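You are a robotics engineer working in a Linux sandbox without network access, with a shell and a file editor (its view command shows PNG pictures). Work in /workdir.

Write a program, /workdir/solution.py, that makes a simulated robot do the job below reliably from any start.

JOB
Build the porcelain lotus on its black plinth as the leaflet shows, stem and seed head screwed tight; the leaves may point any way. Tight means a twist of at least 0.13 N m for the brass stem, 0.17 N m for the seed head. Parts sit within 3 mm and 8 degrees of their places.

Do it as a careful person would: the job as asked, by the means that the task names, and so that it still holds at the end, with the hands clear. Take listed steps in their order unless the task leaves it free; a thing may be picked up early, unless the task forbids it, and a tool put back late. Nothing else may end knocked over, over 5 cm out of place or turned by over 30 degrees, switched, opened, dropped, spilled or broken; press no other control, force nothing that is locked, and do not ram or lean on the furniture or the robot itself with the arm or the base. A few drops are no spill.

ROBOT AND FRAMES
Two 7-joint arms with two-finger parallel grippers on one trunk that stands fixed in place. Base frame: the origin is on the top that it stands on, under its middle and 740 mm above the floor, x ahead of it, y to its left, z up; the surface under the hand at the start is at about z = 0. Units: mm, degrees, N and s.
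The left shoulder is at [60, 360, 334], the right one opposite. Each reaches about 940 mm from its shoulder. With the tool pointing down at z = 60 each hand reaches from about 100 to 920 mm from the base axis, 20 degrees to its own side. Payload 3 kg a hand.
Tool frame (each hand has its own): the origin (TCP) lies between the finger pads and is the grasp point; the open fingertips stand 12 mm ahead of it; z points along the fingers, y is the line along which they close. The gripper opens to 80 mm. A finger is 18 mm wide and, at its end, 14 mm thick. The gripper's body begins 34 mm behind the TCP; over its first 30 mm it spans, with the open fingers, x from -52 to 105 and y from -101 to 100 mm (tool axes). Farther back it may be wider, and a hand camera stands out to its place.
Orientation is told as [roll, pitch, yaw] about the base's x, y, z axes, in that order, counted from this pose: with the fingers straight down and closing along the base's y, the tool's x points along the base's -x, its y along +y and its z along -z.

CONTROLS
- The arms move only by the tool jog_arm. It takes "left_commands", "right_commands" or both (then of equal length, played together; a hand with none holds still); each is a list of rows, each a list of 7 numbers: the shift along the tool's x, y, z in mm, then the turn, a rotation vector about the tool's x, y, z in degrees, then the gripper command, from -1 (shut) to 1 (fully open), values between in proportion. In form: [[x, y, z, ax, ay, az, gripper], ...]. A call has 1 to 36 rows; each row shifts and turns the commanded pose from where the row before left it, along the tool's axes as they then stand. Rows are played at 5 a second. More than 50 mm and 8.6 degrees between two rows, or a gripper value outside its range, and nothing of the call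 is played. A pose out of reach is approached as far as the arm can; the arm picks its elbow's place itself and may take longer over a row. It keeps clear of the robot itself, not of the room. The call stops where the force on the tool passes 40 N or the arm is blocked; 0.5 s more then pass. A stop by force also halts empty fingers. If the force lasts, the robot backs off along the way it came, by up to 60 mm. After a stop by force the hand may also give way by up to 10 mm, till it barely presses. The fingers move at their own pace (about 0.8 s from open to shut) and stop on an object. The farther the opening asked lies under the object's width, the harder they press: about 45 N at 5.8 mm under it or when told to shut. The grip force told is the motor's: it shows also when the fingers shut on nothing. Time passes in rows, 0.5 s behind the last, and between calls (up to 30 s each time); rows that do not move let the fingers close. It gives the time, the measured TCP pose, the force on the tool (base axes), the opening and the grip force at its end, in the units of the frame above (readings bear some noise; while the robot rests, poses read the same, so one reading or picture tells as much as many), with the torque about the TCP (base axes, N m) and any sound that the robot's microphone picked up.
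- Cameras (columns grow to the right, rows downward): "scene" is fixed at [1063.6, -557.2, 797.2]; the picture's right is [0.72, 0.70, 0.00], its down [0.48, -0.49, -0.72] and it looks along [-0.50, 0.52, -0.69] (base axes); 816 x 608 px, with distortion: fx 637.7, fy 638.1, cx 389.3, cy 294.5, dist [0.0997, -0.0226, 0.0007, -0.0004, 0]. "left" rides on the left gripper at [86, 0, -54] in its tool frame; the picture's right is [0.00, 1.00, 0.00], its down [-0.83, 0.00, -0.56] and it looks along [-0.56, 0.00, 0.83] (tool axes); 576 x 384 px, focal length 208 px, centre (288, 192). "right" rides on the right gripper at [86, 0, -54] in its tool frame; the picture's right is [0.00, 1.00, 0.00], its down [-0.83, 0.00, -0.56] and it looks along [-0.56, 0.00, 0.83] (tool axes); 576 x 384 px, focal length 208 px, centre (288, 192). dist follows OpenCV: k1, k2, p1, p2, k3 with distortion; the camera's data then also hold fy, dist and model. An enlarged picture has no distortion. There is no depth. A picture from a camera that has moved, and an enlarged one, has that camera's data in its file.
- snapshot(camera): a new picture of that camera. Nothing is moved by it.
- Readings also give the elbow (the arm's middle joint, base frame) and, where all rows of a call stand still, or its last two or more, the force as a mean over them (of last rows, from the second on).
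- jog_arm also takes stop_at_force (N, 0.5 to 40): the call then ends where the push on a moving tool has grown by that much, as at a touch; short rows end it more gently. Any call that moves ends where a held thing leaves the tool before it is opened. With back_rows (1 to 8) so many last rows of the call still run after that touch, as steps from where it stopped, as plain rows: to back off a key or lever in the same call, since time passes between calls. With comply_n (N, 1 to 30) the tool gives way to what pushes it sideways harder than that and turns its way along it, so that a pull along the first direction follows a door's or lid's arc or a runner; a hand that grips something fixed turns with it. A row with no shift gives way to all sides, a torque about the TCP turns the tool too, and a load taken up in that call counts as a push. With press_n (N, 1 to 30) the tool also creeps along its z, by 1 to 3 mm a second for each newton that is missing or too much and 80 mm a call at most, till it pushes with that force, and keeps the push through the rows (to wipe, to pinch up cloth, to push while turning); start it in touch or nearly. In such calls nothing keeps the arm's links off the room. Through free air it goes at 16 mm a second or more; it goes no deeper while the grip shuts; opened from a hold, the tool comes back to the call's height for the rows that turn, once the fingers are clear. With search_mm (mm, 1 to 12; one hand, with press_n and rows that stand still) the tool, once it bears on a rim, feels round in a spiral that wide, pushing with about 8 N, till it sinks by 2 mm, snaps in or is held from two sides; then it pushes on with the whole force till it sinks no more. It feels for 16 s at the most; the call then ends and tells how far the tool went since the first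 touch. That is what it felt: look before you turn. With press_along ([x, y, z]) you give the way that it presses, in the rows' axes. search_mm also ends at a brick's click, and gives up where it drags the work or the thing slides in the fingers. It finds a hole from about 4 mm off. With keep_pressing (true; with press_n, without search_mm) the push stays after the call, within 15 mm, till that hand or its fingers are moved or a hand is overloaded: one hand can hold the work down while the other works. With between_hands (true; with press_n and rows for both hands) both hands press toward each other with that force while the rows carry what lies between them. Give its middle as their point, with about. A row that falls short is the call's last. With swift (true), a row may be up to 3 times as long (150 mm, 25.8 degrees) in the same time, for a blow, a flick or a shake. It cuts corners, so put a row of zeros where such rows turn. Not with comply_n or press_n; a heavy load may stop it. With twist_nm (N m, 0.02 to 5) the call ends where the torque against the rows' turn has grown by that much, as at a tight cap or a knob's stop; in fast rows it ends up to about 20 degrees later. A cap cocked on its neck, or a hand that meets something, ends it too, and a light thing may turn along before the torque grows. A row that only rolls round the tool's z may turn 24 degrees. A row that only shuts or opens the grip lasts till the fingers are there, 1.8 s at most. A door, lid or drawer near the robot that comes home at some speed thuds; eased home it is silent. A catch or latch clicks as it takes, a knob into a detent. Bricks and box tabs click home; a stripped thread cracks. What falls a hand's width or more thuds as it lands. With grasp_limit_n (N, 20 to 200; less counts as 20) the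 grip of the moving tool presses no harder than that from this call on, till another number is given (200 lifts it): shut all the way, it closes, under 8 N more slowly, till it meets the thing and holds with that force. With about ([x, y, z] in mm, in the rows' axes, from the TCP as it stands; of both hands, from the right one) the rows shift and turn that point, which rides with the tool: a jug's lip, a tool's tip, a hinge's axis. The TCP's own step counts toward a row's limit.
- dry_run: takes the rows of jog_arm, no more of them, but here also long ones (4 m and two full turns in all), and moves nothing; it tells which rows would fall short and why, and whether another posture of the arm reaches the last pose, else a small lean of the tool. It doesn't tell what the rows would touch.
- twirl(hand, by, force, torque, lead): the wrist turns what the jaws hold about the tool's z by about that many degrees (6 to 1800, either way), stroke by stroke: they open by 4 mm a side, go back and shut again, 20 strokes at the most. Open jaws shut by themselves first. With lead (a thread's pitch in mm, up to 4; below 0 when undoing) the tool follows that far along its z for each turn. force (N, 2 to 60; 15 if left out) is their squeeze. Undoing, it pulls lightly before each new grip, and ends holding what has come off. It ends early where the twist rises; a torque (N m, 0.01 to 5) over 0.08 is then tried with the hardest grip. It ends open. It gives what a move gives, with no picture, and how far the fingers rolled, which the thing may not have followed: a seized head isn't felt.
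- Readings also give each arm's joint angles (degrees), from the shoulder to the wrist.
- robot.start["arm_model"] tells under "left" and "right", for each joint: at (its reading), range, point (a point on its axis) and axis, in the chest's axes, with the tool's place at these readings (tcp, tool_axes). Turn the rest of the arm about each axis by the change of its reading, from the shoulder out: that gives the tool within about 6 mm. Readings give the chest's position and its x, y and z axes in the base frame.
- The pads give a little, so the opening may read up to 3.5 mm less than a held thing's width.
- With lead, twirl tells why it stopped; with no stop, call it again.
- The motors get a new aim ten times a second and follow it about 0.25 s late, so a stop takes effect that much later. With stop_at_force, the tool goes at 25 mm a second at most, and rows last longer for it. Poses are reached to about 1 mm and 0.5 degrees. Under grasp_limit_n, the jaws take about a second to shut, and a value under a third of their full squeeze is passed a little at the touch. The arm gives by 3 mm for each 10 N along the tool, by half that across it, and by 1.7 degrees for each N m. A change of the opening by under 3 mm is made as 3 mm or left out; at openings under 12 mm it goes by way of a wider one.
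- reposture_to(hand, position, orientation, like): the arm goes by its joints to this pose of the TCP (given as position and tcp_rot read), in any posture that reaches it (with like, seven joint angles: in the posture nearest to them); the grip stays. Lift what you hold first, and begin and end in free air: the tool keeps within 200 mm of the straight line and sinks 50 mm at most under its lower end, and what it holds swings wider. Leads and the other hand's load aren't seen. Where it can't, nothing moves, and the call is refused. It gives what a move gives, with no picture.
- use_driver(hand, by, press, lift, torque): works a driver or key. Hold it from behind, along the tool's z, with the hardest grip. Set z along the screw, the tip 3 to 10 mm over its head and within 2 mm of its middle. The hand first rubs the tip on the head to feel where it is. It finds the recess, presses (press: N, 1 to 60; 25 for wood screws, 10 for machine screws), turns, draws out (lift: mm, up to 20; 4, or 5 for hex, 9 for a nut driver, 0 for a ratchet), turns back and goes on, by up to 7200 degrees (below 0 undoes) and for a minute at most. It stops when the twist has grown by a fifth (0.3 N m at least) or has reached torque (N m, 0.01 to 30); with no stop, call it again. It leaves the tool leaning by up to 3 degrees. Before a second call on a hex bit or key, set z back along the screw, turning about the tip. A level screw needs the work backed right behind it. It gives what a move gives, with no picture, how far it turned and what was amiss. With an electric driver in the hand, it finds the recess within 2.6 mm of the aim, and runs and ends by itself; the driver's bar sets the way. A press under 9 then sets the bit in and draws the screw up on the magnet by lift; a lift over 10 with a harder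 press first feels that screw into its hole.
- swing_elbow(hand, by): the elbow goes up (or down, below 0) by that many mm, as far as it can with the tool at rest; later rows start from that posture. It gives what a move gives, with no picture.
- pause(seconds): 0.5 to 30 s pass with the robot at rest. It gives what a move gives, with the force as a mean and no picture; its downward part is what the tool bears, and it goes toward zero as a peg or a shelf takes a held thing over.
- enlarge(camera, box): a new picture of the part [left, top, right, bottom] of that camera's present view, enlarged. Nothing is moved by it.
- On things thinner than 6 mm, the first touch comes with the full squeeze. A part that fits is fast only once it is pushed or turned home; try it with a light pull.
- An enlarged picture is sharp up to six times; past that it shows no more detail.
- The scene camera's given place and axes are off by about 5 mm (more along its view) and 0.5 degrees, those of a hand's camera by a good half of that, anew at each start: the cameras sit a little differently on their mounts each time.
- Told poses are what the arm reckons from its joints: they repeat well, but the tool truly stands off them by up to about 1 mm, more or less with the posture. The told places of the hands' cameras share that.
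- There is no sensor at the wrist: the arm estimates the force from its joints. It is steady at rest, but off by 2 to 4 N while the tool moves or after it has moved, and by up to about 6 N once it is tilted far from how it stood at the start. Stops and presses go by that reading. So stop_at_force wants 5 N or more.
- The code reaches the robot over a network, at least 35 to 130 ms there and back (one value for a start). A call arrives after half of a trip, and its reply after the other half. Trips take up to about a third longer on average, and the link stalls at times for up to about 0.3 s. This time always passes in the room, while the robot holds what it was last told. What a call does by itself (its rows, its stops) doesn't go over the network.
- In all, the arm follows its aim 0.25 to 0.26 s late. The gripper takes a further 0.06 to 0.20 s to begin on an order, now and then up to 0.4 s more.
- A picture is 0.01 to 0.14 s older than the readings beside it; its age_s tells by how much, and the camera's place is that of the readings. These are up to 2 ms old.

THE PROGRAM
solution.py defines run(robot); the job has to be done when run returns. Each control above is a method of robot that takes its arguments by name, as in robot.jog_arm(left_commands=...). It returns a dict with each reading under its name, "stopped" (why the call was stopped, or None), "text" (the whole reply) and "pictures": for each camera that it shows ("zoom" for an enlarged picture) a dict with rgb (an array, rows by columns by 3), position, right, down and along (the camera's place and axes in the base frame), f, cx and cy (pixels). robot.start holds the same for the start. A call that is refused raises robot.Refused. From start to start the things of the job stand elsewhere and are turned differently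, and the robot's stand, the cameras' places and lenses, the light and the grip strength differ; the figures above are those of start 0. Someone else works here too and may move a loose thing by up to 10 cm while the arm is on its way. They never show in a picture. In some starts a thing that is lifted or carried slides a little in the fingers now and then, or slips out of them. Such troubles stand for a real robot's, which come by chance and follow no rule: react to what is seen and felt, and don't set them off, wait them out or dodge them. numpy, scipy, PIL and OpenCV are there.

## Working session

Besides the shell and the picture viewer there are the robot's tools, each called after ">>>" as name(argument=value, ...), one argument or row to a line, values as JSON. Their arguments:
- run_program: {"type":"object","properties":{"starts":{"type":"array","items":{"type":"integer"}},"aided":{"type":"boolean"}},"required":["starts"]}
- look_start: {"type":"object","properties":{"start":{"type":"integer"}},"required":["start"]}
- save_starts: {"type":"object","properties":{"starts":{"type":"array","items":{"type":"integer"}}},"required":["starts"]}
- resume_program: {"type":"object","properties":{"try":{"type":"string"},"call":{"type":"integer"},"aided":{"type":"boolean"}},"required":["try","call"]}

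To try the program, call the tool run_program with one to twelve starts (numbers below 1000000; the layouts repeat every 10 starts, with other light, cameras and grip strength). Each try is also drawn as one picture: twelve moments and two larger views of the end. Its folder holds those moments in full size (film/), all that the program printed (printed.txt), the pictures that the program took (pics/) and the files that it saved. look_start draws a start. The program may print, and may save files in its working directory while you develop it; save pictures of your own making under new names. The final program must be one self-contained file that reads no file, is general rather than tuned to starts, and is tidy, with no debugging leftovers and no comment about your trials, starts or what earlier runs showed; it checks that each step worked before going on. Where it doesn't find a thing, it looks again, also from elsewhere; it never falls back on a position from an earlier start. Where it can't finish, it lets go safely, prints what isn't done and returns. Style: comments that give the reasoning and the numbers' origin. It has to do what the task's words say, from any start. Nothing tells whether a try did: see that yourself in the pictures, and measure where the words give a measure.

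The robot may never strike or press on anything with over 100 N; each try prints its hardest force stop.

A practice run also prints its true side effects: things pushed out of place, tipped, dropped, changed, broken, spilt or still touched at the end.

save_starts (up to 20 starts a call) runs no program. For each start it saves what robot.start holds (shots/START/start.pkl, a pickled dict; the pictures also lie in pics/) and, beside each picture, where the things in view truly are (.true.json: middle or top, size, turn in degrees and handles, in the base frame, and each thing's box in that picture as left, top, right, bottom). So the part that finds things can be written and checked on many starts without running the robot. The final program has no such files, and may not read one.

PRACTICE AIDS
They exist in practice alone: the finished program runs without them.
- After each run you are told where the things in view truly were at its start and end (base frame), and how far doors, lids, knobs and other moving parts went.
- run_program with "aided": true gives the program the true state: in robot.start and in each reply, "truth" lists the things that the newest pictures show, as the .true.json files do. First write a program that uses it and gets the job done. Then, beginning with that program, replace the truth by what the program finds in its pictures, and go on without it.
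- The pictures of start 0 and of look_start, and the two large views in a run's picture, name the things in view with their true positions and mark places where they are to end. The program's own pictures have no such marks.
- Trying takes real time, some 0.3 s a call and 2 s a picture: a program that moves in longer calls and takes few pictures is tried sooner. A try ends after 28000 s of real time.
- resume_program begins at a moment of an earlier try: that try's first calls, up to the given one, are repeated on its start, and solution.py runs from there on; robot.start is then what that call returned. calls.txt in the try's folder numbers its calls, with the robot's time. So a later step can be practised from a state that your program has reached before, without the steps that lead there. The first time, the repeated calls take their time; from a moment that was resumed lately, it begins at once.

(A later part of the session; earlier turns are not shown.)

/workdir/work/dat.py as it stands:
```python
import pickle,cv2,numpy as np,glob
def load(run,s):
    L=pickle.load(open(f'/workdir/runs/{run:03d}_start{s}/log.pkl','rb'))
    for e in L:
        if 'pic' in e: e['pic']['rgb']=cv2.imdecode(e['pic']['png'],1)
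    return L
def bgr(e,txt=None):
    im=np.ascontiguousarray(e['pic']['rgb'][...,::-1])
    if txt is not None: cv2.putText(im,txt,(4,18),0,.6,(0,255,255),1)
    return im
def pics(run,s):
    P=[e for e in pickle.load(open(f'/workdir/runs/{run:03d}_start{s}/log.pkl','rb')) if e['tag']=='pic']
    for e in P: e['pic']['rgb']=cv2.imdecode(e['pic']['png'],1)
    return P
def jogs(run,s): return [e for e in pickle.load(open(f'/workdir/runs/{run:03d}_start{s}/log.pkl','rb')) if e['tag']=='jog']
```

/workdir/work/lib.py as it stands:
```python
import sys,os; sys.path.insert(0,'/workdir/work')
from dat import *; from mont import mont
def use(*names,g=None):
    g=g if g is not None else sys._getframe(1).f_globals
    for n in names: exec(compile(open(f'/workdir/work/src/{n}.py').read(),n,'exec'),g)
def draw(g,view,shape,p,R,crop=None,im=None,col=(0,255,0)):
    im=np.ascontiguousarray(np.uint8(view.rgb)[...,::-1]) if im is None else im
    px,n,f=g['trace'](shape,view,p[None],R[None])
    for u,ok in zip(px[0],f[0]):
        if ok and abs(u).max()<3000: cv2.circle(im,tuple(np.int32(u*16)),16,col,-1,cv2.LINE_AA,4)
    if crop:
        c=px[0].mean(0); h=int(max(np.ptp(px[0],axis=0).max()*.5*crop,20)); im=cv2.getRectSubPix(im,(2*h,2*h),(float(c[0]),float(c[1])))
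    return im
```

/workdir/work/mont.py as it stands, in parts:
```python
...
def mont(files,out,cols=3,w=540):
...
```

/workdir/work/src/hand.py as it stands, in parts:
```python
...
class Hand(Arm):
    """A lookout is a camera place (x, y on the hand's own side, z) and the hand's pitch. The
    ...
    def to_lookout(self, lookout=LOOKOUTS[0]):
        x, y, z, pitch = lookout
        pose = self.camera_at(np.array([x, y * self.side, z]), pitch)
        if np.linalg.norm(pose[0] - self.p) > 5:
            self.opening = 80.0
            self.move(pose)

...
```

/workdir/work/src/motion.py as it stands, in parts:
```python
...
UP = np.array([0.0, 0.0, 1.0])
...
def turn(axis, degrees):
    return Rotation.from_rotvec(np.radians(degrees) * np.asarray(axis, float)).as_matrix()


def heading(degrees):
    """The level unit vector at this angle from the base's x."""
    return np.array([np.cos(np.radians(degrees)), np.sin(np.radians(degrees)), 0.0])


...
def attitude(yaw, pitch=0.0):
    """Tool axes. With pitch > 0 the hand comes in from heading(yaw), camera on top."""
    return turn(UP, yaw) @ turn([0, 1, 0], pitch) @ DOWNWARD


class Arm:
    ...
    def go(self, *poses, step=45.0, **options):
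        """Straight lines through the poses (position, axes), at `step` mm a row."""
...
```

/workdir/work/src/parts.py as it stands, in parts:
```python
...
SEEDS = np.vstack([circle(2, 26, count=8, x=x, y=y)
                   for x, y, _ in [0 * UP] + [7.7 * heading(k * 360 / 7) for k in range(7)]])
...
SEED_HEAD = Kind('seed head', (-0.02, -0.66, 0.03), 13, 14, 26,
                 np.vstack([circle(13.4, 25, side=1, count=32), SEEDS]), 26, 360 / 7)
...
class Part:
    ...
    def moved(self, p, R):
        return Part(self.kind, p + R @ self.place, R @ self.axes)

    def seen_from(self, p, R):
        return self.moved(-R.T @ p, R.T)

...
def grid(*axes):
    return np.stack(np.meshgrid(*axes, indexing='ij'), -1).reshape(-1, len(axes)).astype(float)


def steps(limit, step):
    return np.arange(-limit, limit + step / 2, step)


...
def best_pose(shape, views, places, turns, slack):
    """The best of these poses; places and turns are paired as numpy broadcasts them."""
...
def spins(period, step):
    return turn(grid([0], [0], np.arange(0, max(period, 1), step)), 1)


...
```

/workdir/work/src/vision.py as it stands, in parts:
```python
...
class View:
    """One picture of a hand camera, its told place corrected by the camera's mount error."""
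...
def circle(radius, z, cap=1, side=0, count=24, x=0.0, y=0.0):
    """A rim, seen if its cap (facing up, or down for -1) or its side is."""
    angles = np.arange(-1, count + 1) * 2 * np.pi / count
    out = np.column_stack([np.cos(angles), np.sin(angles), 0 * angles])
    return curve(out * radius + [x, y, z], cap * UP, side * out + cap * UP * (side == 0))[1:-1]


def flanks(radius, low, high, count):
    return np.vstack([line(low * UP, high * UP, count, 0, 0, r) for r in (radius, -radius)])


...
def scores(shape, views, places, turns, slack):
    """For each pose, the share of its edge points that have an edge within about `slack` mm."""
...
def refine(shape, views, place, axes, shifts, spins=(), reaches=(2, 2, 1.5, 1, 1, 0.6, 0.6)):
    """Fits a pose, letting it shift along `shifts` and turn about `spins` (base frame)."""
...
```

View /workdir/work/a.png

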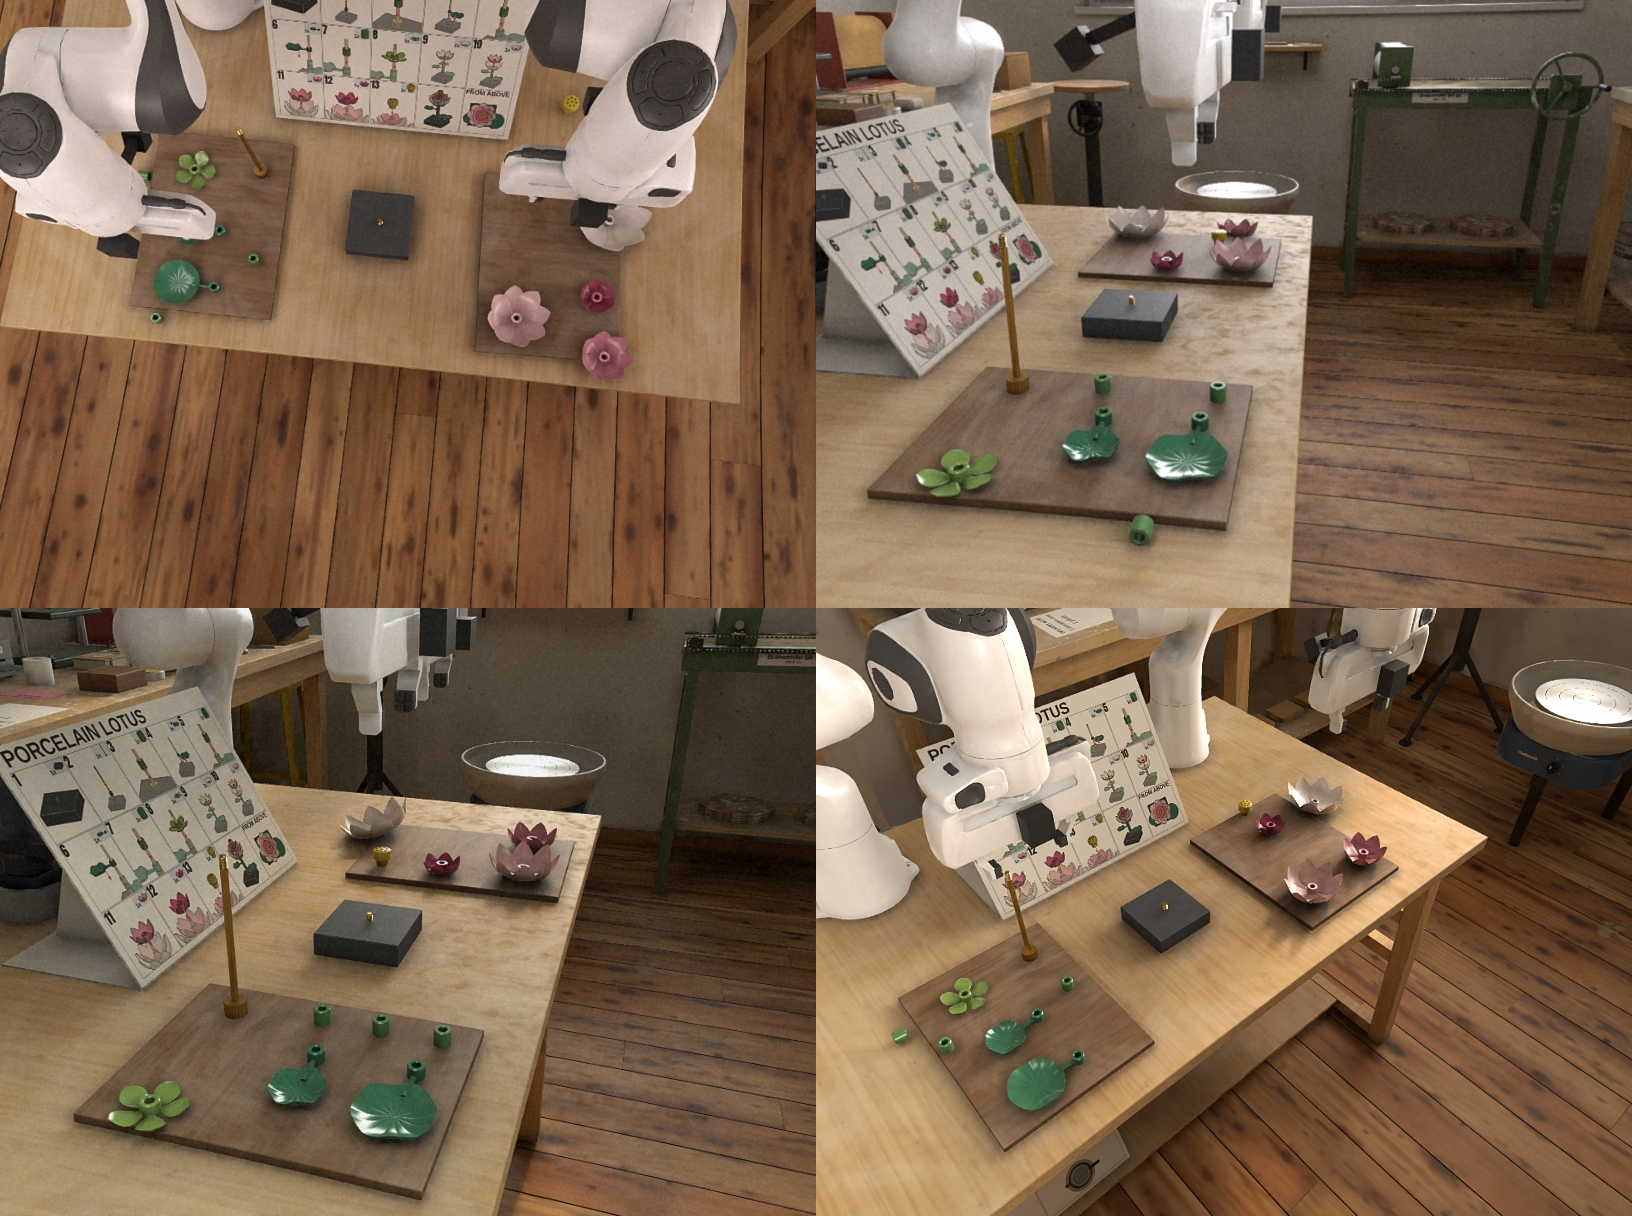

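```bash
cd /workdir/work
cat > src/x_dry.py <<'E'
def run(robot):
    h = Hand(robot, 'left'); h.to_lookout()
    def rows_for(*poses):
        got = []
        h.play, old = (lambda rows, **o: got.extend(rows)), h.play
        h.go(*poses, step=60); h.play = old
        return [[float(v) for v in (*r, 0)] for r in got]
    out = open('log.txt', 'w'); first = 2
    for place in ([215, 303, 24], [346, 299, 34], [280, 400, 24]):
        for pitch in (0, 20, 40):
            for yaw in (-90, -45, 0, 45, 90):
                R = attitude(yaw, pitch); p = np.array(place, float); b = p - 60 * R[:, 2]
                for name, way in (('over', [(b * [1, 1, 0] + 255 * UP, R), (b, R), (p, R)]), ('low', [(np.array([420, 330, 255.]), R), (np.array([420, 330, 90.]), R), (b, R), (p, R)])):
                    rows = rows_for(*way)
                    try: r = robot.dry_run(left_commands=rows); t = r['text']
                    except robot.Refused as e: t = 'REFUSED ' + str(e)
                    if first: print(r.keys(), t); first -= 1
                    print(place, pitch, yaw, name, len(rows), t.replace('\n', ' | ')[:330], file=out, flush=True)
E
cd src && cat motion.py vision.py parts.py hand.py job.py x_dry.py > ../../solution.py
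```

```text
(no output)
```

>>> run_program(
  starts=[8],
  aided=true,
)

```text
start 8: the program ran to its end; ended at 7 s after 91 calls; force stops 0; side effects: none; picture: runs/017_start8/film.png
truly, at the start (base frame, mm): lotus plinth middle [470.0, -10.0, 21.0], turned 90.0 degrees; stem bead middle [672.0, -370.0, 9.0], turned -10.0 degrees; large lotus leaf middle [609.0, -326.0, 17.0], turned -92.0 degrees; stem bead middle [555.0, -220.0, 19.0], turned 90.0 degrees; small lotus leaf middle [513.0, -320.0, 17.0], turned -86.0 degrees; stem bead middle [424.0, -434.0, 9.0], turned 176.0 degrees; sepal ring middle [405.0, -342.0, 16.0], turned 90.0 degrees; widest petal ring middle [424.0, 381.0, 32.0], turned 98.0 degrees; wide petal ring middle [610.0, 236.0, 30.0], turned 102.0 degrees; narrow petal ring middle [659.0, 382.0, 26.0], turned -119.0 degrees; smallest petal ring middle [560.0, 367.0, 22.0], turned -171.0 degrees; brass stem middle [395.0, -230.0, 101.0], turned 180.0 degrees; seed head middle [215.0, 303.0, 13.0], turned -70.0 degrees; stem board middle [495.0, -300.0, 10.0], turned 90.0 degrees; petal board middle [508.0, 288.0, 5.0], turned 92.0 degrees
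truly, at the end (base frame, mm): lotus plinth middle [470.0, -10.0, 21.0], turned 90.0 degrees; stem bead middle [672.0, -370.0, 9.0], turned -10.0 degrees; large lotus leaf middle [609.0, -326.0, 17.0], turned -92.0 degrees; stem bead middle [555.0, -220.0, 19.0], turned 90.0 degrees; small lotus leaf middle [513.0, -320.0, 17.0], turned -86.0 degrees; stem bead middle [424.0, -434.0, 9.0], turned 176.0 degrees; sepal ring middle [405.0, -342.0, 16.0], turned 90.0 degrees; widest petal ring middle [424.0, 381.0, 32.0], turned 98.0 degrees; wide petal ring middle [610.0, 236.0, 30.0], turned 102.0 degrees; narrow petal ring middle [659.0, 382.0, 26.0], turned -119.0 degrees; smallest petal ring middle [560.0, 367.0, 22.0], turned -171.0 degrees; brass stem middle [395.0, -230.0, 101.0], turned 180.0 degrees; seed head middle [215.0, 303.0, 13.0], turned -70.0 degrees; stem board middle [495.0, -300.0, 10.0], turned 90.0 degrees; petal board middle [508.0, 288.0, 5.0], turned 92.0 degrees
dict_keys(['stopped', 'text', 'left hand would fall short', 'truth', 'pictures']) left hand would fall short: row 11, 12, 13, 14, 15, 16, 17 (row 11: joint 2, 4 at its end (1 is at the shoulder); short by 6.0 mm and 1.0 degrees; no clear posture reaches the last pose from here)
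dict_keys(['stopped', 'text', 'left hand would fall short', 'truth', 'pictures']) left hand would fall short: row 18, 19, 20, 21 (row 18: joint 4 at its end (1 is at the shoulder); short by 43.0 mm and 0.0 degrees; no clear posture reaches the last pose from here)
```

```bash
cd /workdir/work && sed 's/left hand would fall short: //; s/(1 is at the shoulder)//; s/row [0-9, ]* (/(/; s/from here//; s/the last pose//' ../runs/017_start8/log.txt | cut -c1-150 | awk 'NR<=30 || (NR>30 && NR%2==1 && NR<72)'
```

```text
[215, 303, 24] 0 -90 over 17 (row 11: joint 2, 4 at its end ; short by 6.0 mm and 1.0 degrees; no clear posture reaches  )
[215, 303, 24] 0 -90 low 21 (row 18: joint 4 at its end ; short by 43.0 mm and 0.0 degrees; no clear posture reaches  )
[215, 303, 24] 0 -45 over 12 (row 7: joint 2, 4 at its end ; short by 36.0 mm and 5.0 degrees; no clear posture reaches  ; it does with the tool turne
[215, 303, 24] 0 -45 low 16 (row 13: joint 4 at its end ; short by 43.0 mm and 0.0 degrees; no clear posture reaches  ; it does with the tool turned b
[215, 303, 24] 0 0 over 12 (row 7: joint 2, 4 at its end ; short by 35.0 mm and 3.0 degrees; no clear posture reaches  ; it does with the tool turned 
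[215, 303, 24] 0 0 low 13 (row 10: joint 4 at its end ; short by 43.0 mm and 0.0 degrees; no clear posture reaches  ; it does with the tool turned by 
[215, 303, 24] 0 45 over 12 (row 7: joint 2, 4 at its end ; short by 37.0 mm and 5.0 degrees; no clear posture reaches  ; it does with the tool turned
[215, 303, 24] 0 45 low 16 (row 13: joint 4 at its end ; short by 43.0 mm and 0.0 degrees; no clear posture reaches  ; it does with the tool turned by
[215, 303, 24] 0 90 over 17 (row 11: the arm would meet the robot's body; short by 18.0 mm and 5.0 degrees; no clear posture reaches  )
[215, 303, 24] 0 90 low 21 (row 18: joint 4 at its end ; short by 43.0 mm and 0.0 degrees; no clear posture reaches  )
[215, 303, 24] 20 -90 over 16 (row 12: the arm would meet the robot's body; short by 5.0 mm and 1.0 degrees; no clear posture reaches  ; it does with 
[215, 303, 24] 20 -90 low 20 (row 18: joint 4 at its end ; short by 6.0 mm and 0.0 degrees; no clear posture reaches  ; it does with the tool turned b
[215, 303, 24] 20 -45 over 10 (row 10: joint 4 at its end ; short by 46.0 mm and 0.0 degrees; no clear posture reaches  ; it does with the tool turned
[215, 303, 24] 20 -45 low 14 (row 14: joint 4 at its end ; short by 46.0 mm and 0.0 degrees; no clear posture reaches  ; it does with the tool turned 
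[215, 303, 24] 20 0 over 10 (row 8: the arm would meet the robot's body; short by 17.0 mm and 0.0 degrees; no clear posture reaches  ; it does with th
[215, 303, 24] 20 0 low 12 (row 12: the arm would meet the robot's body; short by 60.0 mm and 0.0 degrees; no clear posture reaches  ; it does with th
[215, 303, 24] 20 45 over 10 (row 7: the arm would meet the robot's body; short by 57.0 mm and 0.0 degrees; no clear posture reaches  ; it does with t
[215, 303, 24] 20 45 low 14 (row 13: joint 4 at its end ; short by 36.0 mm and 0.0 degrees; no clear posture reaches  ; it does with the tool turned b
[215, 303, 24] 20 90 over 16 (row 11: the arm would meet the robot's body; short by 15.0 mm and 4.0 degrees; no clear posture reaches  )
[215, 303, 24] 20 90 low 20 (row 18: joint 4 at its end ; short by 41.0 mm and 0.0 degrees; no clear posture reaches  )
[215, 303, 24] 40 -90 over 18 (row 18: the arm would meet the robot's body; short by 26.0 mm and 0.0 degrees; no clear posture reaches  ; it does with
[215, 303, 24] 40 -90 low 20 (row 20: the arm would meet the robot's body; short by 26.0 mm and 0.0 degrees; no clear posture reaches  ; it does with 
[215, 303, 24] 40 -45 over 13 every row is in reach
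[215, 303, 24] 40 -45 low 16 every row is in reach
[215, 303, 24] 40 0 over 12 every row is in reach
[215, 303, 24] 40 0 low 12 every row is in reach
[215, 303, 24] 40 45 over 13 (row 13: the arm would meet the robot's body; short by 4.0 mm and 0.0 degrees; no clear posture reaches  ; it does with t
[215, 303, 24] 40 45 low 15 (row 15: the arm would meet the robot's body; short by 4.0 mm and 0.0 degrees; no clear posture reaches  ; it does with th
[215, 303, 24] 40 90 over 18 (row 11: the arm would meet the robot's body; short by 4.0 mm and 1.0 degrees; no clear posture reaches  )
[215, 303, 24] 40 90 low 20 (row 18: joint 4 at its end ; short by 7.0 mm and 0.0 degrees; no clear posture reaches  )
[346, 299, 34] 0 -90 over 17 every row is in reach
[346, 299, 34] 0 -45 over 12 every row is in reach
[346, 299, 34] 0 0 over 10 every row is in reach
[346, 299, 34] 0 45 over 12 every row is in reach
[346, 299, 34] 0 90 over 17 every row is in reach
[346, 299, 34] 20 -90 over 16 every row is in reach
[346, 299, 34] 20 -45 over 10 every row is in reach
[346, 299, 34] 20 0 over 8 every row is in reach
[346, 299, 34] 20 45 over 10 every row is in reach
[346, 299, 34] 20 90 over 16 every row is in reach
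[346, 299, 34] 40 -90 over 17 every row is in reach
[346, 299, 34] 40 -45 over 12 every row is in reach
[346, 299, 34] 40 0 over 9 every row is in reach
[346, 299, 34] 40 45 over 12 every row is in reach
[346, 299, 34] 40 90 over 17 every row is in reach
[280, 400, 24] 0 -90 over 17 (row 13: the arm would meet the robot's body; short by 47.0 mm and 0.0 degrees; another posture of the arm reaches )
[280, 400, 24] 0 -45 over 12 (row 8: joint 2, 4 at its end ; short by 39.0 mm and 0.0 degrees; another posture of the arm reaches )
[280, 400, 24] 0 0 over 11 (row 7: the arm would meet the robot's body; short by 47.0 mm and 0.0 degrees; another posture of the arm reaches )
[280, 400, 24] 0 45 over 12 (row 8: joint 2, 4 at its end ; short by 39.0 mm and 0.0 degrees; another posture of the arm reaches )
[280, 400, 24] 0 90 over 17 (row 12: the arm would meet the robot's body; short by 12.0 mm and 4.0 degrees; another posture of the arm reaches )
[280, 400, 24] 20 -90 over 16 (row 13: the arm would meet the robot's body; short by 45.0 mm and 0.0 degrees; another posture of the arm reaches )
```

```bash
cd /workdir/work && cat > t_head.py <<'E'
from lib import *
use('motion','vision','parts')
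np.set_printoptions(suppress=True,precision=2,linewidth=200)
P=pics(16,24); V=[View(P[n]['pic'],P[n]['mount']) for n in (37,38)]
def head(r1=13.65,r2=12.3,z2=11,r3=7.6):
    S=SEEDS.copy(); S[:,:2]*=1.02
    return np.vstack([circle(r1,25,side=1,count=32),S,circle(r2,z2,cap=-1,side=1),circle(r3,0,cap=-1,side=1),circle(4.2,0,cap=-1),flanks((r1+r2)/2,z2,25,4)])
sh=head()
turns=spins(360,5)@turn([0,1,0],85)
mid=np.array([512,-101,13.])+grid(steps(3,1),steps(3,1),[0])
p,R=best_pose(sh,V,mid[:,None]-13*turns[:,:,2],turns,1)
p,R=refine(sh,V,p,R,np.eye(3),np.eye(3))
print(p,R[:,2],p+13*R[:,2],scores(sh,V,p[None],R[None],.3))
ims=[draw(globals(),v,sh,p,R,crop=1.6) for v in V]
Q=pics(16,27)
for n in (33,34): ims.append(cv2.getRectSubPix(bgr(Q[n]),(260,260),(288,192)))
mont(ims,'a.png',4,480)
E
python3 t_head.py
```

```text
[504.36 -89.9   16.33] [ 0.6  -0.8   0.02] [ 512.14 -100.3    16.61] [0.43]
```

View /workdir/work/a.png

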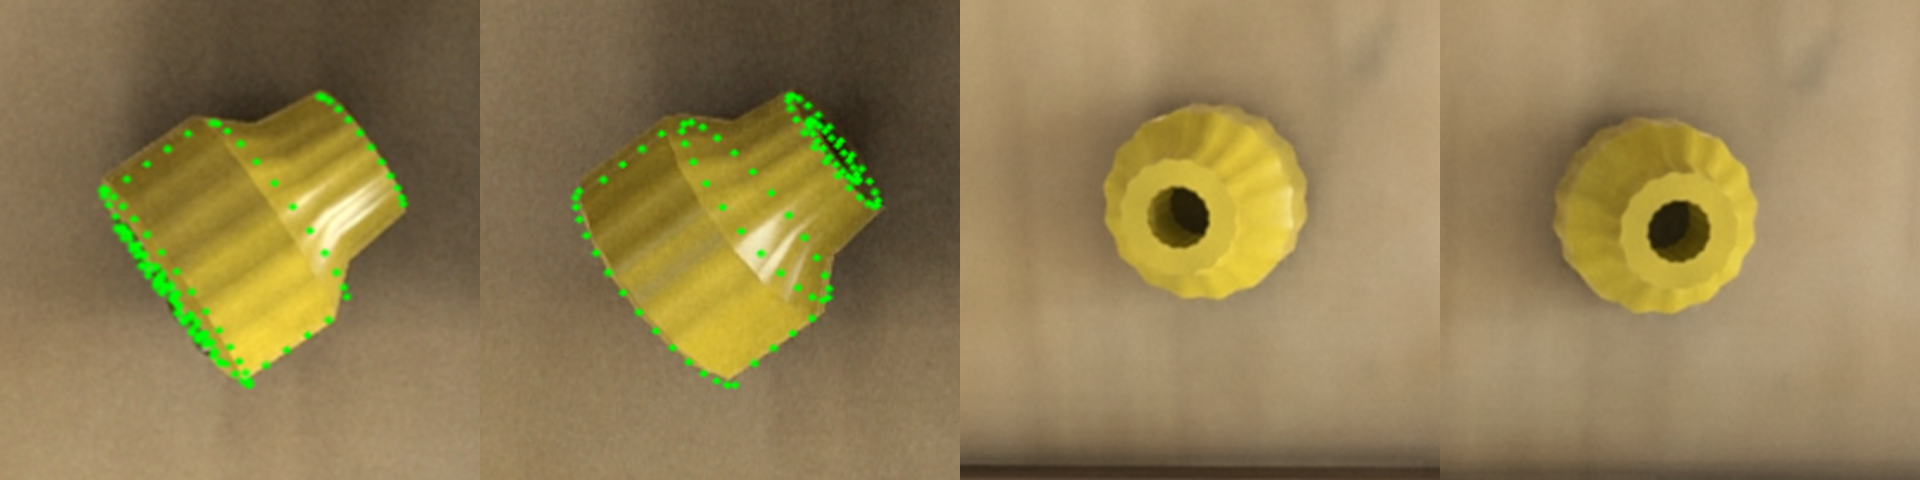

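```bash
cd /workdir/work && cat > t_head.py <<'E'
from lib import *
use('motion','vision','parts')
np.set_printoptions(suppress=True,precision=2,linewidth=200)
def head(r1=13.4,z1=25,rs=7.7,zs=26,r=2,extra=True):
    S=np.vstack([circle(r, zs, count=8, x=x, y=y) for x, y, _ in [0 * UP] + [rs * heading(k * 360 / 7) for k in range(7)]])
    return np.vstack([circle(r1,z1,side=1,count=32),S]+extra*[circle(13.2,13,cap=-1,side=1),flanks(13.2,13,25,4),circle(7.6,0,cap=-1,side=1,count=16),circle(4.2,0,cap=-1,count=12)])
D=[]
for s in (21,24,27,30,33):
    P=pics(16,s)
    for a,e in zip(P,P[1:]):
        if 'pick_up' in a['ctx'] and 'look_in_hand' in e['ctx'] and e['held'][0]=='seed head': D.append(e)
print(len(D))
for e in D: e['v']=View(e['pic'],e['mount'])
def test(**k):
    sh=head(**k); out=[]
    for e in D:
        h=Part(SEED_HEAD,*e['held'][1:]).moved(e['p'],e['R'])
        p,R=best_pose(sh,[e['v']],(h.place+grid(steps(2,1),steps(1,1),steps(2,1)))[:,None],spins(51,4),1)
        p,R=refine(sh,[e['v']],p,R,np.eye(3),np.eye(3))
        q=Part(SEED_HEAD,p,R).seen_from(e['p'],e['R']); out.append([*(q.place-e['held'][1]),*np.degrees(q.axes[:2,2]),scores(sh,[e['v']],p[None],R[None],.15)[0]])
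    print(k,np.mean(out,0),np.std(out,0)); return sh,p,R
test(extra=False); test()
for k in (dict(r1=13.6,rs=7.85),dict(r1=13.4,z1=26,rs=7.85,zs=26.5),dict(r1=13.4,z1=25.5,rs=7.8,zs=26.3),dict(r1=13.2,z1=26,rs=7.8,zs=26.5),dict(r1=13.4,z1=26,rs=7.8,zs=27),dict(r1=13.4,z1=26,rs=7.8,zs=26)): r=test(**k)
mont([draw(globals(),D[-1]['v'],*r)],'a.png',1,900)
E
python3 t_head.py
```

```text
9
{'extra': False} [ 1.56  0.18 -1.87  0.56 -0.24  0.63] [0.62 0.09 0.31 0.21 0.25 0.03]
{} [ 2.4   0.17 -2.28  0.18 -0.22  0.55] [0.56 0.06 0.34 0.25 0.23 0.02]
{'r1': 13.6, 'rs': 7.85} [ 1.24  0.19 -1.5   0.09 -0.24  0.53] [0.83 0.08 0.47 0.38 0.24 0.01]
{'r1': 13.4, 'z1': 26, 'rs': 7.85, 'zs': 26.5} [ 1.16  0.11 -0.7  -0.41 -0.04  0.53] [0.27 0.12 0.2  0.37 0.38 0.02]
{'r1': 13.4, 'z1': 25.5, 'rs': 7.8, 'zs': 26.3} [ 1.65  0.17 -1.41  0.15 -0.15  0.55] [0.48 0.08 0.28 0.3  0.31 0.02]
{'r1': 13.2, 'z1': 26, 'rs': 7.8, 'zs': 26.5} [ 1.64  0.15 -1.06 -0.3  -0.12  0.53] [0.34 0.12 0.22 0.39 0.39 0.01]
{'r1': 13.4, 'z1': 26, 'rs': 7.8, 'zs': 27} [ 0.56  0.19 -0.34  0.9  -0.27  0.56] [0.72 0.11 0.36 0.31 0.29 0.01]
{'r1': 13.4, 'z1': 26, 'rs': 7.8, 'zs': 26} [ 2.82 -0.21 -1.78 -2.07  0.62  0.46] [0.64 0.26 0.34 0.47 0.64 0.02]
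```

View /workdir/work/a.png

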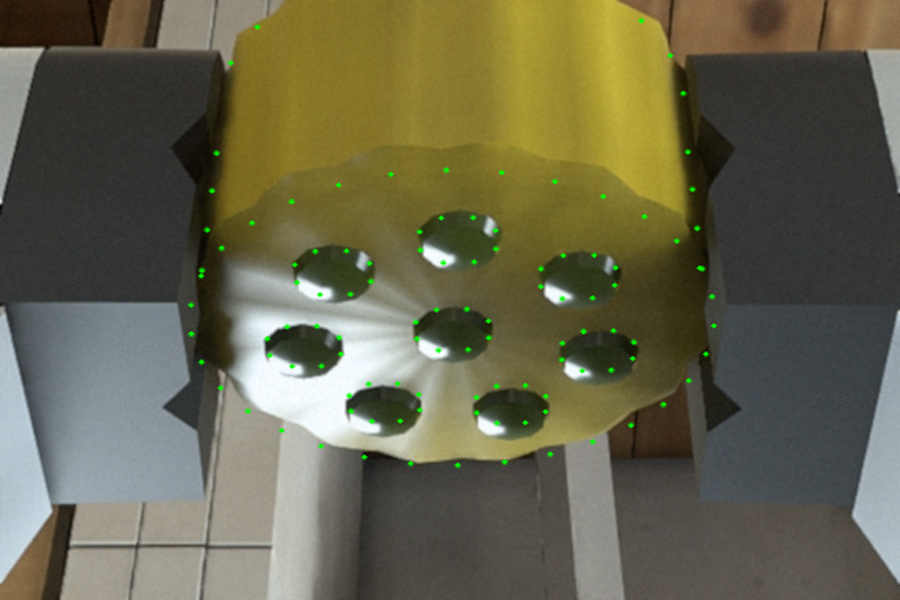

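```bash
cd /workdir/work && sed -i 's/^test(extra=False); test()//; s/^for k in .*/for k in (dict(r1=13.4,z1=26,rs=7.85,zs=27.2),dict(r1=13.4,z1=26,rs=7.85,zs=27.2,r=2.1),dict(r1=13.3,z1=25.7,rs=7.9,zs=27,r=2.1),dict(r1=13.4,z1=25.8,rs=7.9,zs=27,r=2.1),dict(r1=13.4,z1=26,rs=7.85,zs=27,r=2.1),dict(r1=13.4,z1=26,rs=7.85,zs=27,r=2.1,extra=False)): r=test(**k)/' t_head.py && python3 t_head.py
```

```text
9
{'r1': 13.4, 'z1': 26, 'rs': 7.85, 'zs': 27.2} [-0.27  0.22  0.13  1.49 -0.35  0.55] [0.4  0.15 0.21 0.25 0.4  0.02]
{'r1': 13.4, 'z1': 26, 'rs': 7.85, 'zs': 27.2, 'r': 2.1} [-0.25  0.11  0.15  1.22 -0.13  0.59] [0.38 0.12 0.19 0.21 0.3  0.02]
{'r1': 13.3, 'z1': 25.7, 'rs': 7.9, 'zs': 27, 'r': 2.1} [-0.04  0.13 -0.21  1.25 -0.15  0.56] [0.41 0.17 0.21 0.28 0.41 0.02]
{'r1': 13.4, 'z1': 25.8, 'rs': 7.9, 'zs': 27, 'r': 2.1} [-0.2   0.11 -0.05  1.12 -0.12  0.58] [0.4  0.13 0.22 0.25 0.32 0.02]
{'r1': 13.4, 'z1': 26, 'rs': 7.85, 'zs': 27, 'r': 2.1} [ 0.1   0.08 -0.1   0.87 -0.06  0.58] [0.37 0.12 0.22 0.24 0.29 0.02]
{'r1': 13.4, 'z1': 26, 'rs': 7.85, 'zs': 27, 'r': 2.1, 'extra': False} [ 0.05  0.07 -0.08  0.9  -0.03  0.67] [0.45 0.06 0.22 0.22 0.22 0.03]
```

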